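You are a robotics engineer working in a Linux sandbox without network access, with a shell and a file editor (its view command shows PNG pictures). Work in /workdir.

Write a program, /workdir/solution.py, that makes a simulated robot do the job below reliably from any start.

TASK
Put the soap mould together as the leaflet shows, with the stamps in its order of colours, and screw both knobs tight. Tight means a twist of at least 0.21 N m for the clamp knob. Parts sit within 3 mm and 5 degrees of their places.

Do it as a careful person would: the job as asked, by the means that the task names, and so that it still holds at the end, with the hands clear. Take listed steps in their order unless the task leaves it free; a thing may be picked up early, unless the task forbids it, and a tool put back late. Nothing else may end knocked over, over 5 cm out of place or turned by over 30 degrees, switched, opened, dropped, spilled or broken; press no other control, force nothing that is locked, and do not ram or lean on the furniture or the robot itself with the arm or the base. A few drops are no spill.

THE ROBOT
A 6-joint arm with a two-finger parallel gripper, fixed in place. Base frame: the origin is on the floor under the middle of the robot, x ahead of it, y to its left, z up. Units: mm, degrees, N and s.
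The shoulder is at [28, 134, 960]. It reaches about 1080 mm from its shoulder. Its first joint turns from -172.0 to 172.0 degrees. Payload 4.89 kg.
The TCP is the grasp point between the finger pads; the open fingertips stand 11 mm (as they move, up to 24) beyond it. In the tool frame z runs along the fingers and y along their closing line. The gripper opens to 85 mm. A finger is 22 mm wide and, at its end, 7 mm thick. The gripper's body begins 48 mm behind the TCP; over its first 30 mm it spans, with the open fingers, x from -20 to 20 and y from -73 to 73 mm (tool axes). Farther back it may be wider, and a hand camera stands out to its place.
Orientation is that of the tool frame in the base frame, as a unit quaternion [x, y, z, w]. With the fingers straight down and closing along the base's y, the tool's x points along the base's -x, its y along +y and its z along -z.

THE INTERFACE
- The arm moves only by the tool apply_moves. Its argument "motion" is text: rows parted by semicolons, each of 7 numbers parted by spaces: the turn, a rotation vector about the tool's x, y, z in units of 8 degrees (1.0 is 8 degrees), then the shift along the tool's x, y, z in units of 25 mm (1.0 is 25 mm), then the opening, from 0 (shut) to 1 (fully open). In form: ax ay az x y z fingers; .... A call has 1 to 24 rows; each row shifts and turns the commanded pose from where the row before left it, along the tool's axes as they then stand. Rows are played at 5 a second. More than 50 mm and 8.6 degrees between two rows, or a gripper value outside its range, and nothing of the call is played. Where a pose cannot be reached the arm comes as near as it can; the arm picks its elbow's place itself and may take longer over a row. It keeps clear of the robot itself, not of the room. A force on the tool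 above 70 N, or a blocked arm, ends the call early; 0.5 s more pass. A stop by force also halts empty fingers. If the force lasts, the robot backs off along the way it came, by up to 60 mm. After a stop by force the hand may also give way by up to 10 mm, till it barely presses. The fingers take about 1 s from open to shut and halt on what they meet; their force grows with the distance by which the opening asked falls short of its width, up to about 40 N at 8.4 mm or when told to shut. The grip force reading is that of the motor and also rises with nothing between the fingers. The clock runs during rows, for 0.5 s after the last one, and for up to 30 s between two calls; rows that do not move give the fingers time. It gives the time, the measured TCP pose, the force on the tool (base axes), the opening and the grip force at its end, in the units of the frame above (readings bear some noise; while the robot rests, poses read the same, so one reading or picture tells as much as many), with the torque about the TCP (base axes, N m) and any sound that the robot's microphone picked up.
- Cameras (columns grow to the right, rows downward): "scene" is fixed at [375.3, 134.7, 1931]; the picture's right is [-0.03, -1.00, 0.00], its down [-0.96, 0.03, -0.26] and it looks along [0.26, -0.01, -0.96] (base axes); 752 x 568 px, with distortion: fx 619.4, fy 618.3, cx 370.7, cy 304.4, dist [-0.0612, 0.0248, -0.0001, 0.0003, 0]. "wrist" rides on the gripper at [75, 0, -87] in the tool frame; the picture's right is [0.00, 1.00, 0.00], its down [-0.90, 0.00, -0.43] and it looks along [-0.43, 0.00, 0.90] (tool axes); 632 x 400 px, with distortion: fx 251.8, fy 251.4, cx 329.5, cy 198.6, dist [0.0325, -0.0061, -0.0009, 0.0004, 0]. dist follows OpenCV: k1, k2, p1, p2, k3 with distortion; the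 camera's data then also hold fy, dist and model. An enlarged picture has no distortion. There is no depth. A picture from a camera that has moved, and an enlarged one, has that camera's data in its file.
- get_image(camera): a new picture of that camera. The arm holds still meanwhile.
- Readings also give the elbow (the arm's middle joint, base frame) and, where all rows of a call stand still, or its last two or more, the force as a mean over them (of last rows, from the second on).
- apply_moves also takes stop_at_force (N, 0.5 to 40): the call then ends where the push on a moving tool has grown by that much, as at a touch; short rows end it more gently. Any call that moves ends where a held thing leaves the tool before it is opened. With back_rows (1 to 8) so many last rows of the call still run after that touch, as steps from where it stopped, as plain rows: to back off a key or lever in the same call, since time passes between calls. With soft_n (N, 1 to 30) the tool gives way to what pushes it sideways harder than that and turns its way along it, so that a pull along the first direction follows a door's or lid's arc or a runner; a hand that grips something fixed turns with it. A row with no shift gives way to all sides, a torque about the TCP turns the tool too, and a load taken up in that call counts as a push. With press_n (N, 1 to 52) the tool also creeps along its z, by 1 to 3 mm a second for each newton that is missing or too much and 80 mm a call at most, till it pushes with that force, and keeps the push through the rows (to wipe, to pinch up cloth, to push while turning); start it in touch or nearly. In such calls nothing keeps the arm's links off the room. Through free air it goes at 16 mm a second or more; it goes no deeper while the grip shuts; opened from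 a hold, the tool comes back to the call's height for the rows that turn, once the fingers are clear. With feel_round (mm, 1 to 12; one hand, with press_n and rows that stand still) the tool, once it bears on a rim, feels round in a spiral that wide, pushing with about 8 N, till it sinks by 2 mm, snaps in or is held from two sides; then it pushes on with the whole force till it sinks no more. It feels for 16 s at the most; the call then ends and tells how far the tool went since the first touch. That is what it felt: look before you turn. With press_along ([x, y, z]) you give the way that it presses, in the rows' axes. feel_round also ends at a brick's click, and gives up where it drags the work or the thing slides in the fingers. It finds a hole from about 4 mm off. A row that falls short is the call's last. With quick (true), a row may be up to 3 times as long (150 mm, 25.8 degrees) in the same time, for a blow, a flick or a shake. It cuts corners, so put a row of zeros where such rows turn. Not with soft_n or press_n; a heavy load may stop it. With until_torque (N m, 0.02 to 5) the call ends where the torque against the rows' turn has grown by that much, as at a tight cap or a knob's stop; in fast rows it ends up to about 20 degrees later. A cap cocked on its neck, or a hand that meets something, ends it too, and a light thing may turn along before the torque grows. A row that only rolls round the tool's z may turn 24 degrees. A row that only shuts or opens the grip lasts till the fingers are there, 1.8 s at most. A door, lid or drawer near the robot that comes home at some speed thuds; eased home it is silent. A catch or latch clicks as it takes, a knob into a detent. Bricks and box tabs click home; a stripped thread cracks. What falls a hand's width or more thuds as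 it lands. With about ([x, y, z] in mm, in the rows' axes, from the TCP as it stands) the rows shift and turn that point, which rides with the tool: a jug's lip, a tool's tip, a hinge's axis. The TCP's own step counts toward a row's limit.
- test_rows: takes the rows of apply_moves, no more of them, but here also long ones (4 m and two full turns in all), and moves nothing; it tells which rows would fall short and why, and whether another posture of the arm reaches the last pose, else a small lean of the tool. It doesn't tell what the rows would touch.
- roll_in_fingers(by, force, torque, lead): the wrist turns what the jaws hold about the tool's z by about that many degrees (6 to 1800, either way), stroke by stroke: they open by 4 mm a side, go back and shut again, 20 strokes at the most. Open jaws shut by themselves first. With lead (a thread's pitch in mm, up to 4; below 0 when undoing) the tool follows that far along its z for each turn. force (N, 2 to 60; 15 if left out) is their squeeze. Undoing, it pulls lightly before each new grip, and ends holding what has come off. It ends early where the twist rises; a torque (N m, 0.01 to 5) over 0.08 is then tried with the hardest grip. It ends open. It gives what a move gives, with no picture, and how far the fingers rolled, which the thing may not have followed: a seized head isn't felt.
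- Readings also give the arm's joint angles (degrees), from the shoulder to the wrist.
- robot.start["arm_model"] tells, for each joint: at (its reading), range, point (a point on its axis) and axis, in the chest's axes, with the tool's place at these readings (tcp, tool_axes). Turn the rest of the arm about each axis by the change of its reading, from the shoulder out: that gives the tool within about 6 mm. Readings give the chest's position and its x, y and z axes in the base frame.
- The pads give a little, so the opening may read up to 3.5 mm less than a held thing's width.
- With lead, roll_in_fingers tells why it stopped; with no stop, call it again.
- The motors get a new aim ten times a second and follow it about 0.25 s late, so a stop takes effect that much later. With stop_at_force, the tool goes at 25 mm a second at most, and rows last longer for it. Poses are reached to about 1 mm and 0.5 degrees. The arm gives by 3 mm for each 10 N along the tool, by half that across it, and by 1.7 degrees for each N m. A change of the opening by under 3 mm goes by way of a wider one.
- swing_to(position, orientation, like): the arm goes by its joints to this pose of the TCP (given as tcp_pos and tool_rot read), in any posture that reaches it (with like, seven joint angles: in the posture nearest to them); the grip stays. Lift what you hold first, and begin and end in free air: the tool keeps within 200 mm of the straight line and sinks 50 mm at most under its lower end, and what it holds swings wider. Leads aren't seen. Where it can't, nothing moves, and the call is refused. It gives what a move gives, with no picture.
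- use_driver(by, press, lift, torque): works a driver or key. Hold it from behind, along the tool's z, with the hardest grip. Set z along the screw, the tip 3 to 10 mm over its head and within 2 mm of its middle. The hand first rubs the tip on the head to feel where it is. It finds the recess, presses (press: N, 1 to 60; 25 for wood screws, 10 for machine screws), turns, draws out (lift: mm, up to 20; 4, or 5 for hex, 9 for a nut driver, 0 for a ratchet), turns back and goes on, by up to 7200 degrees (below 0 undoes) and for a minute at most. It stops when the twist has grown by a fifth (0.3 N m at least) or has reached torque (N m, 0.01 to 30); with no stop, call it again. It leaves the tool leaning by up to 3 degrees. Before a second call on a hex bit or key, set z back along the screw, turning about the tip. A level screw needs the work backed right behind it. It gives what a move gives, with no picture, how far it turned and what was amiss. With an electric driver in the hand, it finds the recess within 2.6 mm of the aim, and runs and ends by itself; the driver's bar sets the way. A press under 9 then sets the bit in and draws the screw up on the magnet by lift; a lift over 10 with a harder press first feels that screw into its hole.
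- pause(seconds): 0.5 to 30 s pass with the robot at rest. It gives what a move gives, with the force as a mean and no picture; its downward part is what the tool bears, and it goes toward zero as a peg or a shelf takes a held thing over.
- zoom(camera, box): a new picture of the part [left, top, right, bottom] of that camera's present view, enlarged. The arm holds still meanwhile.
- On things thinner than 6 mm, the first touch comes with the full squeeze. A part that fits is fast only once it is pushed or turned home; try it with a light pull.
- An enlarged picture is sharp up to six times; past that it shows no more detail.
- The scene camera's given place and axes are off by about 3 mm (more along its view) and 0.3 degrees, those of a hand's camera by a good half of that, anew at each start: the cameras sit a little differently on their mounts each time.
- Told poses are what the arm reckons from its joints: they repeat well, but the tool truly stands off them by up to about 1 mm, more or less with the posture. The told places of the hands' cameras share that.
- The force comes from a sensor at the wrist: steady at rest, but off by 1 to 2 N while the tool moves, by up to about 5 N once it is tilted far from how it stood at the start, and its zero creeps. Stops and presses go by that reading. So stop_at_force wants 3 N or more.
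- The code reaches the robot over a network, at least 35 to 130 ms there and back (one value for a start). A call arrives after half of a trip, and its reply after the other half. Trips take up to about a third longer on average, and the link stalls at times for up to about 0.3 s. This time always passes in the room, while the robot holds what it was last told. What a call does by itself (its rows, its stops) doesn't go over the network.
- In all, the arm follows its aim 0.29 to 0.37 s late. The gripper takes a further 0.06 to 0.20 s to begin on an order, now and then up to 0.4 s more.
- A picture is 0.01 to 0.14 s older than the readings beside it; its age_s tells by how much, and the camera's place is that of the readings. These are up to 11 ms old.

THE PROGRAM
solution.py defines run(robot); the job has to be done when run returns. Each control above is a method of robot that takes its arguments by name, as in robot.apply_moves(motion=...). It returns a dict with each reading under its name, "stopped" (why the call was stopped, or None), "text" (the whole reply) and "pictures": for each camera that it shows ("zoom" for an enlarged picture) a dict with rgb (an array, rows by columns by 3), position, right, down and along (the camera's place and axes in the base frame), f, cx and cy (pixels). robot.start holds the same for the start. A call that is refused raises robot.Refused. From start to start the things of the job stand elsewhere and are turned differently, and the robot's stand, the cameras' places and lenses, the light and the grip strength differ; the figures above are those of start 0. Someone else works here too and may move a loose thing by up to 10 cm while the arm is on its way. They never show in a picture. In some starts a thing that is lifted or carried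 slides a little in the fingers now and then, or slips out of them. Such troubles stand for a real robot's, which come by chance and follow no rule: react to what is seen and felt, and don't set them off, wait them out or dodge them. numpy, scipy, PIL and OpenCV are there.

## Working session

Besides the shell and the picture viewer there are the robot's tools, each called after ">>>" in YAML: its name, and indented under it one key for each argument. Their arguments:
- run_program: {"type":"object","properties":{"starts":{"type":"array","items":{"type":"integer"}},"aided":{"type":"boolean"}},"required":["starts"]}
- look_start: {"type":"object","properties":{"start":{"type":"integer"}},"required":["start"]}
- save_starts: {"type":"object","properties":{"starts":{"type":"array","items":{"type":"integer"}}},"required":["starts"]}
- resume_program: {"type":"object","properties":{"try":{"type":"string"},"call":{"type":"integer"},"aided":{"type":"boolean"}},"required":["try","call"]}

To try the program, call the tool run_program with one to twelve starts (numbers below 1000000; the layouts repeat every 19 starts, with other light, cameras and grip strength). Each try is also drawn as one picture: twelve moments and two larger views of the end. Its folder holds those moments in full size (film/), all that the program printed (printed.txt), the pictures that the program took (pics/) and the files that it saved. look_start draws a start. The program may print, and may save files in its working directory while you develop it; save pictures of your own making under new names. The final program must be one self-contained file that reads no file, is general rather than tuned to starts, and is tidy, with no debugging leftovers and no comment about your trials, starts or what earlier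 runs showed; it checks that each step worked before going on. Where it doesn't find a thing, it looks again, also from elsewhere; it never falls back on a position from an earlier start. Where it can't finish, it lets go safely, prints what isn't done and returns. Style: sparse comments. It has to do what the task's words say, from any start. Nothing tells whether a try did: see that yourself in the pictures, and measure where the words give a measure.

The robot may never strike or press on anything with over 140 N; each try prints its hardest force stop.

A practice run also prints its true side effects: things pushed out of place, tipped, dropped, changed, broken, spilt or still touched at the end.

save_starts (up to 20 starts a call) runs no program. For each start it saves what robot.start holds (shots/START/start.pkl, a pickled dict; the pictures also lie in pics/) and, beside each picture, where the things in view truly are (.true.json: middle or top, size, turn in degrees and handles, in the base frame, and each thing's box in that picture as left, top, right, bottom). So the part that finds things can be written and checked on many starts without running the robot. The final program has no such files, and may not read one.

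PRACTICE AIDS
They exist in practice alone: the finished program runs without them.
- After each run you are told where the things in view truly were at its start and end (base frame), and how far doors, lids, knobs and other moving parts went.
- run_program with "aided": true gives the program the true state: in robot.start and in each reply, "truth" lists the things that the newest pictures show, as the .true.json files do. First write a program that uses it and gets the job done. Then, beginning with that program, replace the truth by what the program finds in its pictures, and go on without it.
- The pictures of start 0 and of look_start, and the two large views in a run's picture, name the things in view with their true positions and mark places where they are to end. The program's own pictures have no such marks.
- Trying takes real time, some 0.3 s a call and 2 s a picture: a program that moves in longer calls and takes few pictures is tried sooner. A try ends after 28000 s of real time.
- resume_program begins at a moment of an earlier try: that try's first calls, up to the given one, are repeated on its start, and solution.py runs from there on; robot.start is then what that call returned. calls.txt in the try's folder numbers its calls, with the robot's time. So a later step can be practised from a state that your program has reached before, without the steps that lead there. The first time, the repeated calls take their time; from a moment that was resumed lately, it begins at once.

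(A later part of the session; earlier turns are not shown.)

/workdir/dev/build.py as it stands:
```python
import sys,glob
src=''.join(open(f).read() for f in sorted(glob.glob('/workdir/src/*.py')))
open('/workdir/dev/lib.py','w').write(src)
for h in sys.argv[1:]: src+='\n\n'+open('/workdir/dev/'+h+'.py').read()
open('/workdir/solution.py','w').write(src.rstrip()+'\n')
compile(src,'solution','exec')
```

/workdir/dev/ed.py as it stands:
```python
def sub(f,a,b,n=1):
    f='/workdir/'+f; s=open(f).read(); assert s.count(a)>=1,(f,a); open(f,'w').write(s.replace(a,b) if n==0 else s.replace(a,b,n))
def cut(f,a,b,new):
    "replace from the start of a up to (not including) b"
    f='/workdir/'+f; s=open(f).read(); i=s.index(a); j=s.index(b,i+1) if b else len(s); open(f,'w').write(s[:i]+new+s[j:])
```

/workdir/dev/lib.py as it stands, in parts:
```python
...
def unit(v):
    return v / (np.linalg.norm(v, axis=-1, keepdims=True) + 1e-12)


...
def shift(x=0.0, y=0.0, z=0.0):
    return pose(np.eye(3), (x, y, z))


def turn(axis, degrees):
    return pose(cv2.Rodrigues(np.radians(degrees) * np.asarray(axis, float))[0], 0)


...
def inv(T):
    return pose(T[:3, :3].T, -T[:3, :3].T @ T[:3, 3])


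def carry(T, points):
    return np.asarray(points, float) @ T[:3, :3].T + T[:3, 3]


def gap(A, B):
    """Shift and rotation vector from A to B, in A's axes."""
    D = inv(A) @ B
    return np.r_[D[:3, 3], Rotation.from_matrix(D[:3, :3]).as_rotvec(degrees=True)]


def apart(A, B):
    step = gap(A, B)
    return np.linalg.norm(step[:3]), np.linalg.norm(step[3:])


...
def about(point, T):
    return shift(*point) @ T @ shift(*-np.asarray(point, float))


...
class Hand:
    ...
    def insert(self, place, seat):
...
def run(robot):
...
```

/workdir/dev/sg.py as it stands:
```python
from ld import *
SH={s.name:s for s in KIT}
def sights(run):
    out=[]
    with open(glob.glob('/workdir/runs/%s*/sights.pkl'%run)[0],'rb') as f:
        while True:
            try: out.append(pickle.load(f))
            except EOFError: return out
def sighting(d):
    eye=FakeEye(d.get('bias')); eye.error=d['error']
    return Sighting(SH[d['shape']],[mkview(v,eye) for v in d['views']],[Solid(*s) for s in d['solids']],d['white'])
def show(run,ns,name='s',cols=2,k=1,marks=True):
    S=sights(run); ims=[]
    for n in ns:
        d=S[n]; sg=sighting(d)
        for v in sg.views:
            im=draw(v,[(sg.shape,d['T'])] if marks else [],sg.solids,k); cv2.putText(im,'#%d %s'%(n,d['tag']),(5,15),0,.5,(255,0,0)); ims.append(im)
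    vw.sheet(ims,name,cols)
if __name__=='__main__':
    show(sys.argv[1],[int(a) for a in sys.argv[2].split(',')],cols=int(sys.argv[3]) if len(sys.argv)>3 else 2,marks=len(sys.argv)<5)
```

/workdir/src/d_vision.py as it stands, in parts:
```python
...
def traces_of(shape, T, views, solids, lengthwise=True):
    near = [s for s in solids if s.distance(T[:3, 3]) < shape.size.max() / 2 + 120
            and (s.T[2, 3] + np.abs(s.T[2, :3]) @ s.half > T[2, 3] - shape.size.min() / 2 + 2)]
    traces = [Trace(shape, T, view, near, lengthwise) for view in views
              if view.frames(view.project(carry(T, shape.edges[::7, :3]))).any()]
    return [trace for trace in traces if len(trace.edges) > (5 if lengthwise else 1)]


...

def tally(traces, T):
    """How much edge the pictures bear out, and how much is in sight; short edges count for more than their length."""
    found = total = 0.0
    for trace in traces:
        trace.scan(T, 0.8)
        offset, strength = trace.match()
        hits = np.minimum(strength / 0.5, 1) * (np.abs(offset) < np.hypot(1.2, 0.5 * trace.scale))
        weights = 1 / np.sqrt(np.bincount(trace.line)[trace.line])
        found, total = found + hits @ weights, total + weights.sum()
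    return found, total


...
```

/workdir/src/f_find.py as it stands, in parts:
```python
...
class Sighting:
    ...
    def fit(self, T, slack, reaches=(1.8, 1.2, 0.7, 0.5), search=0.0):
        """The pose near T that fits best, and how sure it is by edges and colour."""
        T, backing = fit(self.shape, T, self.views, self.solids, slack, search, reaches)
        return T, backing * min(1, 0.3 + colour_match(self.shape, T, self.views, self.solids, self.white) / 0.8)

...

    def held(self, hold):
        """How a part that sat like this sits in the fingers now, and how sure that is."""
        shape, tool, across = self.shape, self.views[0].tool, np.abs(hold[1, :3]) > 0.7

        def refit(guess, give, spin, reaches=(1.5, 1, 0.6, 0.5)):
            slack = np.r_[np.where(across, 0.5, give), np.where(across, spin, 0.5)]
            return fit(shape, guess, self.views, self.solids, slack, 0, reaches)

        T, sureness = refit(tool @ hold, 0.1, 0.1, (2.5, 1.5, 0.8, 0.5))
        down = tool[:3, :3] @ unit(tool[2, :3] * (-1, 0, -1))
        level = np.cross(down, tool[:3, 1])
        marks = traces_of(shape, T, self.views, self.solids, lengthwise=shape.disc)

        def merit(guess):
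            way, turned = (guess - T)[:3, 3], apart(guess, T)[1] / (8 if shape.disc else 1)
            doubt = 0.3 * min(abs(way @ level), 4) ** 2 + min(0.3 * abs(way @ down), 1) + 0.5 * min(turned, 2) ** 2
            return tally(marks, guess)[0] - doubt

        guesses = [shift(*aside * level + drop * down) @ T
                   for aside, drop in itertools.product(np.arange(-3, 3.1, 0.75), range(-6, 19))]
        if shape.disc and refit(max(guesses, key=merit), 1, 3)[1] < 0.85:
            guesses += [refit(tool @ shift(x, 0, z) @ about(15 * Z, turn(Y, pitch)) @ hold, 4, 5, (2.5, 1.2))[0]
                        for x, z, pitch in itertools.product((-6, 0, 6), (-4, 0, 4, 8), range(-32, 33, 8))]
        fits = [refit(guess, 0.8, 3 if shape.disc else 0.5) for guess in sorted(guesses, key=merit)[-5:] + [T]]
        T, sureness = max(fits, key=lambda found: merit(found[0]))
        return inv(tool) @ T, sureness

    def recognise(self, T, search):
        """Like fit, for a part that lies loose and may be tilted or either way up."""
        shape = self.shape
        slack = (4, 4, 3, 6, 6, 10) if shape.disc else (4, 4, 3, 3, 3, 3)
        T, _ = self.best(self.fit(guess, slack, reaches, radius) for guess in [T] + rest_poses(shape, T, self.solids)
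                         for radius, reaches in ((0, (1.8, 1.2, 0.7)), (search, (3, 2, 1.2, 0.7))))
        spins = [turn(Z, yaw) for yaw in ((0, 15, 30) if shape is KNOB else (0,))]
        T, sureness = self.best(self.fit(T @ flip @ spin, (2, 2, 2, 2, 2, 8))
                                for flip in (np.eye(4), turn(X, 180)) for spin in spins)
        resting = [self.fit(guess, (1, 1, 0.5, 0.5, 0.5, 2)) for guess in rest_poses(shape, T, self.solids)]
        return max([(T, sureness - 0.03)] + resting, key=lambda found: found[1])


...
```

View /workdir/v/s.png

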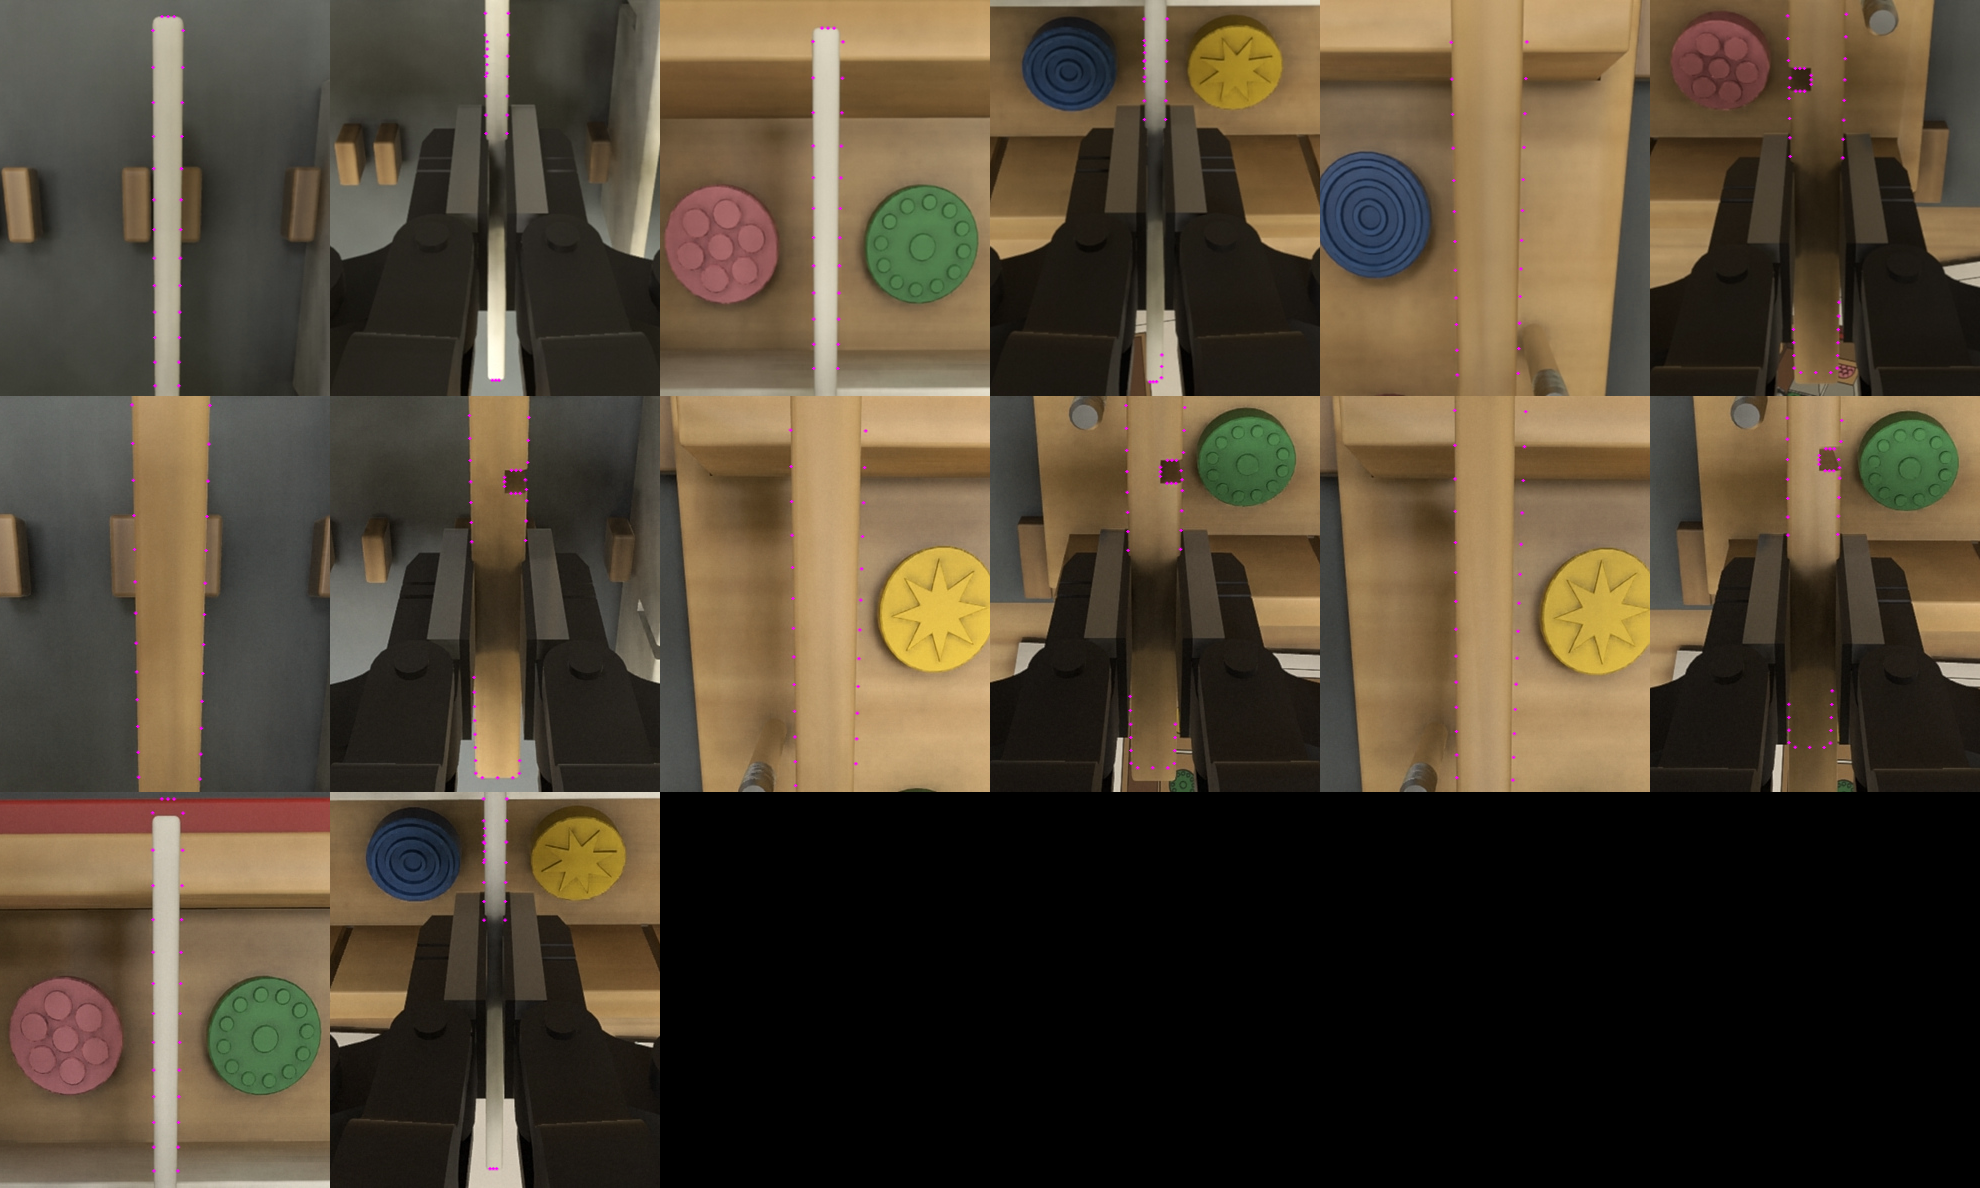

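```bash
cd /workdir
cp -r src /tmp/src_ctx5
cat > /tmp/e1.py <<'E'
import sys; sys.path.insert(0,'/workdir/dev')
from ed import *
sub('src/d_vision.py','''def tally(traces, T):
    """How much edge the pictures bear out, and how much is in sight; short edges count for more than their length."""
''','''def tally(traces, T, strict=False):
    """How much edge the pictures bear out, and how much is in sight; short edges count for more than their length."""
''')
sub('src/d_vision.py','''        hits = np.minimum(strength / 0.5, 1) * (np.abs(offset) < np.hypot(1.2, 0.5 * trace.scale))
''','''        miss = np.abs(offset) / np.hypot(1.2, 0.5 * trace.scale)
        hits = np.minimum(strength / 0.5, 1) * (1 / (1 + 6 * miss ** 2) if strict else miss < 1)
''')
cut('src/f_find.py','    def held(self, hold):','    def recognise(','''    def held(self, hold):
        """How a part that sat like this sits in the fingers now, and how sure that is.

        It may have sunk and pivoted between the pads; of two poses that look alike, the nearer is believed.
        """
        shape, tool, across = self.shape, self.views[0].tool, np.abs(hold[1, :3]) > 0.7
        down = tool[:3, :3] @ unit(tool[2, :3] * (-1, 0, -1))
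        level, pads = np.cross(down, tool[:3, 1]), carry(tool, 16 * Z)
        loose = 6 if shape.disc else 1

        def refit(guess, give, spin, reaches=(1.5, 1, 0.6, 0.5)):
            slack = np.r_[np.where(across, 0.5, give), np.where(across, spin, 0.5)]
            return fit(shape, guess, self.views, self.solids, slack, 0, reaches)

        def doubt(guess):
            way, turned = carry(guess @ inv(T), pads) - pads, apart(guess, T)[1] / loose
            return 0.3 * min(abs(way @ level), 4) ** 2 + min(0.3 * abs(way @ down), 1) + min(0.4 * turned, 1.2)

        T, _ = refit(tool @ hold, 0.1, 0.1, (2.5, 1.5, 0.8, 0.5))
        traces = traces_of(shape, T, self.views, self.solids)
        guesses = [shift(*drop * down) @ about(pads, turn(tool[:3, 1], pitch * min(loose, 2.5))) @ T
                   for drop in np.arange(-3, 16, 1.5) for pitch in np.arange(-13.5, 14, 1.5)]
        guesses.sort(key=lambda guess: tally(traces, guess, True)[0] - doubt(guess))
        fits = [refit(T, 0.8, 0.5 * loose)] + [refit(guess, 1.5, 1.5 * loose, (2.5, 1.5, 0.8, 0.5)) for guess in guesses[-8:]]
        found, sureness = max(fits, key=lambda found: tally(traces, found[0], True)[0] - doubt(found[0]))
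        return inv(tool) @ found, sureness

''')
E
python /tmp/e1.py; python dev/build.py log fast
cat > dev/t14.py <<'E'
from sg import *
import multiprocessing as mp
np.set_printoptions(precision=1,suppress=True,linewidth=200)
def job(run):
    S=sights(run); k=0; out=[]; prior=None
    for n,d in enumerate(S):
        if d['tag']=='pick': k=0
        if d['tag']!='hold': continue
        sg=sighting(d); tool=sg.views[0].tool; h0=inv(tool)@d['T0']; h1=inv(tool)@d['T']
        if k==0: prior=h0
        def D(h,h0): E=h@inv(h0); return np.r_[carry(E,16*Z)-16*Z,gap(np.eye(4),E)[3:]][[0,2,4]]
        if sg.shape.disc and len(sys.argv)<3: k+=1; continue
        t=time.time(); h,s=sg.held(prior)
        out.append((run[-2:],n,sg.shape.name,k,D(h,prior),D(h1,h0),s,time.time()-t))
        if k==0: prior=h
        k+=1
    return out
if __name__=='__main__':
    runs=sorted(p.split('/')[-1] for p in glob.glob('/workdir/runs/%s*'%sys.argv[1]))
    R=sum(mp.Pool(6).map(job,runs),[]); res={}
    for r in R:
        odd=np.any(np.abs(r[4])>(.8,1.0,.7 if 'stamp' not in r[2] and r[2]!='knob' else 4)) or r[6]<.8
        if odd and r[3]<4: print(*r[:6],'%.2f'%r[6])
        elif r[3]<3: res.setdefault((r[2].split()[-1] if 'stamp' in r[2] else r[2],r[3]),[]).append(np.r_[r[4],r[6],r[7]])
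    for k in sorted(res): a=np.array(res[k]); print(k,len(a),'mean',a[:,:3].mean(0),'max',np.abs(a[:,:3]).max(0),'min s %.2f t %.1f'%(a[:,3].min(),a[:,4].mean()))
E
nproc; time OMP_NUM_THREADS=1 ./py dev/t14.py 022
```

```text
2
59 59 mould end 1 [-0.1  1.6 -4.3] [ 1.6  0.9 -0.2] 0.92
59 60 mould end 2 [ 0.2  1.2 -4. ] [-0.5  1.   0. ] 0.94
59 61 mould end 3 [ 0.  11.3 -0.7] [-0.4  8.   0. ] 0.80
59 69 mould end 1 [-0.4  0.4 -0.7] [-0.  -0.2 -0.2] 0.93
59 81 short divider 1 [ 0.1  4.7 -0.5] [ 1.  0. -0.] 0.87
59 82 short divider 2 [0.4 3.  0.2] [ 1.1  0.1 -0.1] 0.88
59 83 short divider 3 [0.4 3.  0. ] [ 0.9  2.  -0. ] 0.91
59 101 clamp bar 1 [ 0.1  2.3 -0.3] [ 0.4  1.9 -0.4] 0.94
61 76 short divider 0 [-0.4 -0.4  0.8] [-0.2  0.   0.2] 0.93
61 77 short divider 1 [ 0.1 -0.6 -1.4] [0.1 0.8 0. ] 0.88
62 65 mould side 0 [-1.   0.1 -0.3] [-1.   0.  -0.3] 0.97
63 60 mould end 1 [ 0.   1.4 -3.6] [ 1.4  0.7 -0.2] 0.94
63 61 mould end 2 [ 0.   1.3 -3.6] [-0.1  0.2 -0.1] 0.94
63 66 mould end 1 [-0.7  1.  -0.5] [-0.1  0.2 -0. ] 0.94
63 77 short divider 0 [-0.4 -0.9  1.1] [-0.1 -0.2  0.1] 0.93
63 78 short divider 1 [ 0.1  7.4 -0.5] [-1.3  0.2  0. ] 0.86
63 79 short divider 2 [ 0.5  0.2 -7.6] [ 0.1  0.1 -0.1] 0.91
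63 80 short divider 3 [ 0.1  1.9 -0.5] [ 1.   0.  -0.1] 0.84
63 88 short divider 1 [ 0.5 -0.  -6.1] [-0.4  0.3 -0. ] 0.92
63 89 short divider 2 [-0.1  1.8 -2. ] [-0.3  0.1 -0.1] 0.87
63 90 short divider 3 [-0.1  1.8 -0.4] [ 0.1  1.1 -0. ] 0.87
63 96 short divider 1 [-0.2  1.2 -1.5] [-0.6  0.2 -0.1] 0.93
63 97 short divider 2 [ 0.1  0.  -3.6] [-0.2 -2.1 -0.6] 0.93
63 98 short divider 3 [ 0.1  1.9 -0.2] [0.6 1.3 0.4] 0.93
63 105 clamp bar 2 [-0.  -0.1 -1.6] [-0.4  0.4 -0.2] 0.94
63 106 clamp bar 3 [ 0.1 -0.3 -2.8] [-0.1  0.1 -0.3] 0.93
63 112 clamp bar 2 [ 0.3 -0.5 -3.2] [-0.5  0.5 -0.2] 0.94
63 113 clamp bar 3 [ 0.1 -0.2 -2.7] [ 0.   0.1 -0.2] 0.93
63 119 clamp bar 2 [ 0.2 -0.4 -2.7] [-0.4  0.5 -0.4] 0.94
63 120 clamp bar 3 [ 0.1 -0.2 -3. ] [-0.1  0.1 -0.2] 0.94
63 125 clamp bar 1 [ 0.   3.8 -0. ] [0.  3.9 0. ] 0.94
69 53 mould end 1 [-0.2 -0.2 -0.8] [ 0.3 -0.8 -0.3] 0.92
69 96 clamp bar 1 [-0.   2.9 -0.3] [-0.1  2.2 -0.3] 0.94
70 84 short divider 1 [ 0.3  6.5 -0.2] [-0.6  0.  -0. ] 0.86
70 85 short divider 2 [ 0.4  4.6 -0.2] [0.9 4.3 0.1] 0.92
71 64 mould end 2 [ 0.1 -0.9 -1. ] [-0.2  0.3 -0.2] 0.94
71 80 short divider 0 [-0.1 -1.9  0.4] [-0.1 -1.1 -0.2] 0.92
75 76 short divider 0 [-0.3 -1.6  0.7] [ 0.  -0.7 -0.4] 0.93
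75 90 clamp bar 2 [-0.2  0.  -2.7] [-0.3  0.8 -0.3] 0.94
75 91 clamp bar 3 [-0.1  0.  -3.1] [-0.4  0.1 -0.4] 0.94
75 97 clamp bar 2 [-0.  -0.3 -2.1] [ 0.1  0.2 -0.4] 0.91
75 98 clamp bar 3 [ 0.  -0.4 -2.3] [-0.3  0.  -0.4] 0.94
75 104 clamp bar 2 [-0.3  0.3 -1.9] [ 0.1  0.  -0.5] 0.94
75 105 clamp bar 3 [-0.2  0.1 -2.8] [-0.4  0.5 -0.4] 0.93
75 111 clamp bar 2 [ 0.1 -0.3 -2.4] [-0.4  0.4 -0.2] 0.93
75 112 clamp bar 3 [ 0.1 -0.2 -2.5] [ 0.1  0.2 -0.1] 0.93
75 124 clamp bar 1 [-0.4  2.3 -0.1] [ 0.   1.7 -0.4] 0.93
('clamp bar', 0) 28 mean [ 0.  -0.1 -0. ] max [0.5 0.6 0.5] min s 0.90 t 1.1
('clamp bar', 1) 24 mean [-0.2 -0.   0. ] max [0.4 0.6 0.5] min s 0.93 t 1.1
('long divider', 0) 12 mean [ 0.1 -0.2 -0. ] max [0.3 0.6 0.4] min s 0.95 t 1.5
('long divider', 1) 11 mean [-0. -0. -0.] max [0.1 0.1 0.2] min s 0.96 t 1.5
('long divider', 2) 11 mean [-0.  0.  0.] max [0.  0.1 0.5] min s 0.96 t 1.6
('mould end', 0) 27 mean [-0.  -0.2  0.1] max [0.4 0.7 0.6] min s 0.92 t 1.4
('mould end', 1) 22 mean [-0.1  0.  -0. ] max [0.4 0.5 0.6] min s 0.90 t 1.3
('mould end', 2) 20 mean [-0.1  0.2 -0. ] max [0.6 0.9 0.6] min s 0.92 t 1.3
('mould side', 0) 25 mean [-0.  -0.2  0.1] max [0.4 0.6 0.4] min s 0.96 t 1.9
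('mould side', 1) 26 mean [ 0. -0. -0.] max [0.2 0.4 0.4] min s 0.90 t 2.0
('short divider', 0) 30 mean [-0.1 -0.4  0.3] max [0.6 1.  0.7] min s 0.91 t 1.2
('short divider', 1) 28 mean [-0.   0.  -0.1] max [0.2 0.2 0.2] min s 0.86 t 1.2
('short divider', 2) 29 mean [-0.  0. -0.] max [0.1 0.6 0.2] min s 0.87 t 1.2
real	1m33.253s
user	2m55.872s
sys	0m0.712s
```

```bash
cd /workdir; cat > /tmp/e2.py <<'E'
import sys; sys.path.insert(0,'/workdir/dev')
from ed import *
cut('src/f_find.py','        def doubt(guess):','    def recognise(','''        def merit(guess):
            way, turned = carry(guess @ inv(T), pads) - pads, apart(guess, T)[1] / loose
            doubt = 0.3 * min(abs(way @ level), 4) ** 2 + min(0.2 * abs(way @ down - 1), 1) + min(0.3 * turned, 1)
            return tally(traces, guess, strict=True)[0] - doubt

        T, _ = refit(tool @ hold, 0.1, 0.1, (2.5, 1.5, 0.8, 0.5))
        traces = traces_of(shape, T, self.views, self.solids)
        guesses = sorted((shift(*drop * down) @ about(pads, turn(tool[:3, 1], pitch * min(loose, 2.5))) @ T
                          for drop in np.arange(-3, 16, 1.5) for pitch in np.arange(-13.5, 14, 1.5)), key=merit)
        unmoved = refit(T, 0.5, 0.3 * loose)
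        slid = max((refit(guess, 1.5, 1.5 * loose, (2.5, 1.5, 0.8, 0.5)) for guess in guesses[-8:]),
                   key=lambda found: merit(found[0]))
        T, sureness = slid if merit(slid[0]) > merit(unmoved[0]) + 0.6 else unmoved
        return inv(tool) @ T, sureness

''')
E
python /tmp/e2.py; python dev/build.py log fast; time OMP_NUM_THREADS=1 ./py dev/t14.py 022 all | grep -v "clamp bar [23] "
```

```text
59 59 mould end 1 [-0.1  1.6 -4.4] [ 1.6  0.9 -0.2] 0.92
59 60 mould end 2 [ 0.2  1.2 -4.1] [-0.5  1.   0. ] 0.94
59 61 mould end 3 [  0.2   2.8 -13.9] [-0.4  8.   0. ] 0.93
59 81 short divider 1 [-0.2  2.1 -1.9] [ 1.  0. -0.] 0.88
59 82 short divider 2 [0.3 2.9 0.3] [ 1.1  0.1 -0.1] 0.88
59 83 short divider 3 [0.4 2.9 0.1] [ 0.9  2.  -0. ] 0.91
59 101 clamp bar 1 [-0.   2.6  0.2] [ 0.4  1.9 -0.4] 0.94
60 119 knob 0 [ 1.  -1.1  0.8] [ 0.  -0.  -0.2] 0.95
60 124 knob 0 [ 0.7 -1.2  0.3] [ 0.4 -0.8  0.1] 0.95
60 128 knob 0 [ 0.5 -1.   0.4] [-0.1 -0.3 -0.1] 0.95
61 7 yellow stamp 0 [-0.7  1.  -0.5] [ 0.2 -0.4  0.7] 0.89
61 17 green stamp 0 [-0.9  1.7 -0.8] [-0.2  0.7  0.2] 0.89
61 22 blue stamp 0 [-0.8  1.2 -0.9] [-0.7  0.9 -0.7] 0.88
61 27 green stamp 0 [-0.8  1.1 -0.7] [-0.5  0.6  0.2] 0.89
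61 37 yellow stamp 0 [-1.1  1.2 -0.1] [-0.8  0.6  0.2] 0.89
62 9 yellow stamp 0 [-0.9  0.5 -0.7] [-0.5 -0.2 -0.1] 0.89
62 65 mould side 0 [-1.   0.  -0.3] [-1.   0.  -0.3] 0.97
63 44 yellow stamp 0 [-0.7  1.  -0.6] [ 0.2 -0.3  0.5] 0.89
63 60 mould end 1 [ 0.2  1.2 -3.4] [ 1.4  0.7 -0.2] 0.94
63 61 mould end 2 [ 0.3  1.1 -3.3] [-0.1  0.2 -0.1] 0.94
63 78 short divider 1 [-0.6  1.8 -2.2] [-1.3  0.2  0. ] 0.89
63 79 short divider 2 [-0.5  1.8 -2.2] [ 0.1  0.1 -0.1] 0.90
63 80 short divider 3 [ 0.2  2.7 -0.1] [ 1.   0.  -0.1] 0.86
63 88 short divider 1 [-0.2  1.7 -1.8] [-0.4  0.3 -0. ] 0.87
63 89 short divider 2 [-0.2  1.6 -1.8] [-0.3  0.1 -0.1] 0.87
63 90 short divider 3 [-0.1  1.6 -0.2] [ 0.1  1.1 -0. ] 0.87
63 96 short divider 1 [ 0.2  1.9 -2.5] [-0.6  0.2 -0.1] 0.93
63 97 short divider 2 [ 0.1 -0.1 -3.5] [-0.2 -2.1 -0.6] 0.93
63 98 short divider 3 [ 0.1  1.8 -0.1] [0.6 1.3 0.4] 0.93
63 125 clamp bar 1 [ 0.   3.8 -0.1] [0.  3.9 0. ] 0.94
69 7 yellow stamp 0 [-0.6  1.1 -0.8] [-0.2  0.4 -0.4] 0.89
69 13 blue stamp 1 [ 0.   1.  -3.3] [ 0.   0.9 -2.9] 0.88
69 27 green stamp 0 [-1.   1.6 -1.2] [-0.3  0.4 -0.5] 0.89
69 33 pink stamp 1 [-0.2 -2.7 -0.3] [-0.5 -2.2 -0.6] 0.89
69 96 clamp bar 1 [-0.4  3.  -0.3] [-0.1  2.2 -0.3] 0.94
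69 105 knob 0 [ 0.9 -0.5  0.7] [0.3 0.2 0.1] 0.95
70 7 yellow stamp 0 [-0.8  0.9 -0.2] [-0.3  0.   0.1] 0.89
70 84 short divider 1 [-0.1  3.5 -0.2] [-0.6  0.  -0. ] 0.84
70 85 short divider 2 [0.3 4.4 0. ] [0.9 4.3 0.1] 0.92
71 80 short divider 0 [-0.1 -1.9  0.4] [-0.1 -1.1 -0.2] 0.92
71 110 knob 0 [ 1.  -1.3  1. ] [-0.  -0.2 -0.1] 0.95
71 115 knob 0 [ 0.6 -1.   0.4] [ 0.4 -0.8  0.3] 0.95
72 105 knob 0 [ 0.8 -1.   0.6] [ 0.6 -0.7  0.4] 0.95
72 110 knob 0 [ 0.9 -0.9  0.4] [ 0.1 -0.  -0.5] 0.95
73 102 knob 0 [ 0.6 -1.3  0.6] [-0.2 -0.4 -0.2] 0.95
73 107 knob 0 [ 0.9 -1.3  0.5] [-0.1 -0.2 -0.5] 0.95
74 22 blue stamp 0 [-1.   0.9 -0.9] [ 0.2 -0.8  0. ] 0.89
75 76 short divider 0 [-0.3 -1.6  0.7] [ 0.  -0.7 -0.4] 0.93
75 124 clamp bar 1 [-0.4  2.3 -0.1] [ 0.   1.7 -0.4] 0.94
('clamp bar', 0) 28 mean [ 0. -0.  0.] max [0.5 0.5 0.2] min s 0.89 t 1.3
('clamp bar', 1) 24 mean [-0.2 -0.   0. ] max [0.5 0.5 0.6] min s 0.92 t 1.2
('knob', 0) 15 mean [ 0.1 -0.1  0.5] max [0.7 1.  1.2] min s 0.93 t 2.0
('knob', 1) 25 mean [ 0.1 -0.   0.2] max [0.2 0.2 0.4] min s 0.92 t 1.6
('long divider', 0) 12 mean [ 0.1 -0.2 -0. ] max [0.3 0.6 0.3] min s 0.95 t 1.9
('long divider', 1) 11 mean [-0.  -0.1  0. ] max [0.  0.1 0.1] min s 0.96 t 1.9
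('long divider', 2) 11 mean [-0.  0.  0.] max [0.1 0.1 0.3] min s 0.96 t 1.8
('mould end', 0) 27 mean [-0.1 -0.1  0. ] max [0.4 0.5 0.3] min s 0.92 t 1.5
('mould end', 1) 25 mean [-0. -0.  0.] max [0.2 0.4 0.2] min s 0.88 t 1.7
('mould end', 2) 21 mean [-0.1  0.1 -0. ] max [0.6 0.8 0.5] min s 0.92 t 1.7
('mould side', 0) 25 mean [-0.1 -0.2  0.1] max [0.4 0.4 0.3] min s 0.95 t 2.2
('mould side', 1) 26 mean [ 0.  -0.1  0. ] max [0.1 0.3 0.3] min s 0.90 t 2.0
('short divider', 0) 32 mean [-0.1 -0.1  0. ] max [0.5 0.7 0.2] min s 0.91 t 1.4
('short divider', 1) 29 mean [-0. -0. -0.] max [0.2 0.2 0.1] min s 0.86 t 1.4
('short divider', 2) 29 mean [-0. -0.  0.] max [0.1 0.4 0.1] min s 0.87 t 1.3
('stamp', 0) 85 mean [-0.2  0.1 -0.3] max [0.8 1.  3.8] min s 0.81 t 1.4
('stamp', 1) 94 mean [-0.1  0.1 -0.1] max [0.6 1.  2.2] min s 0.82 t 1.4
real	2m54.844s
user	5m30.629s
sys	0m0.727s
```

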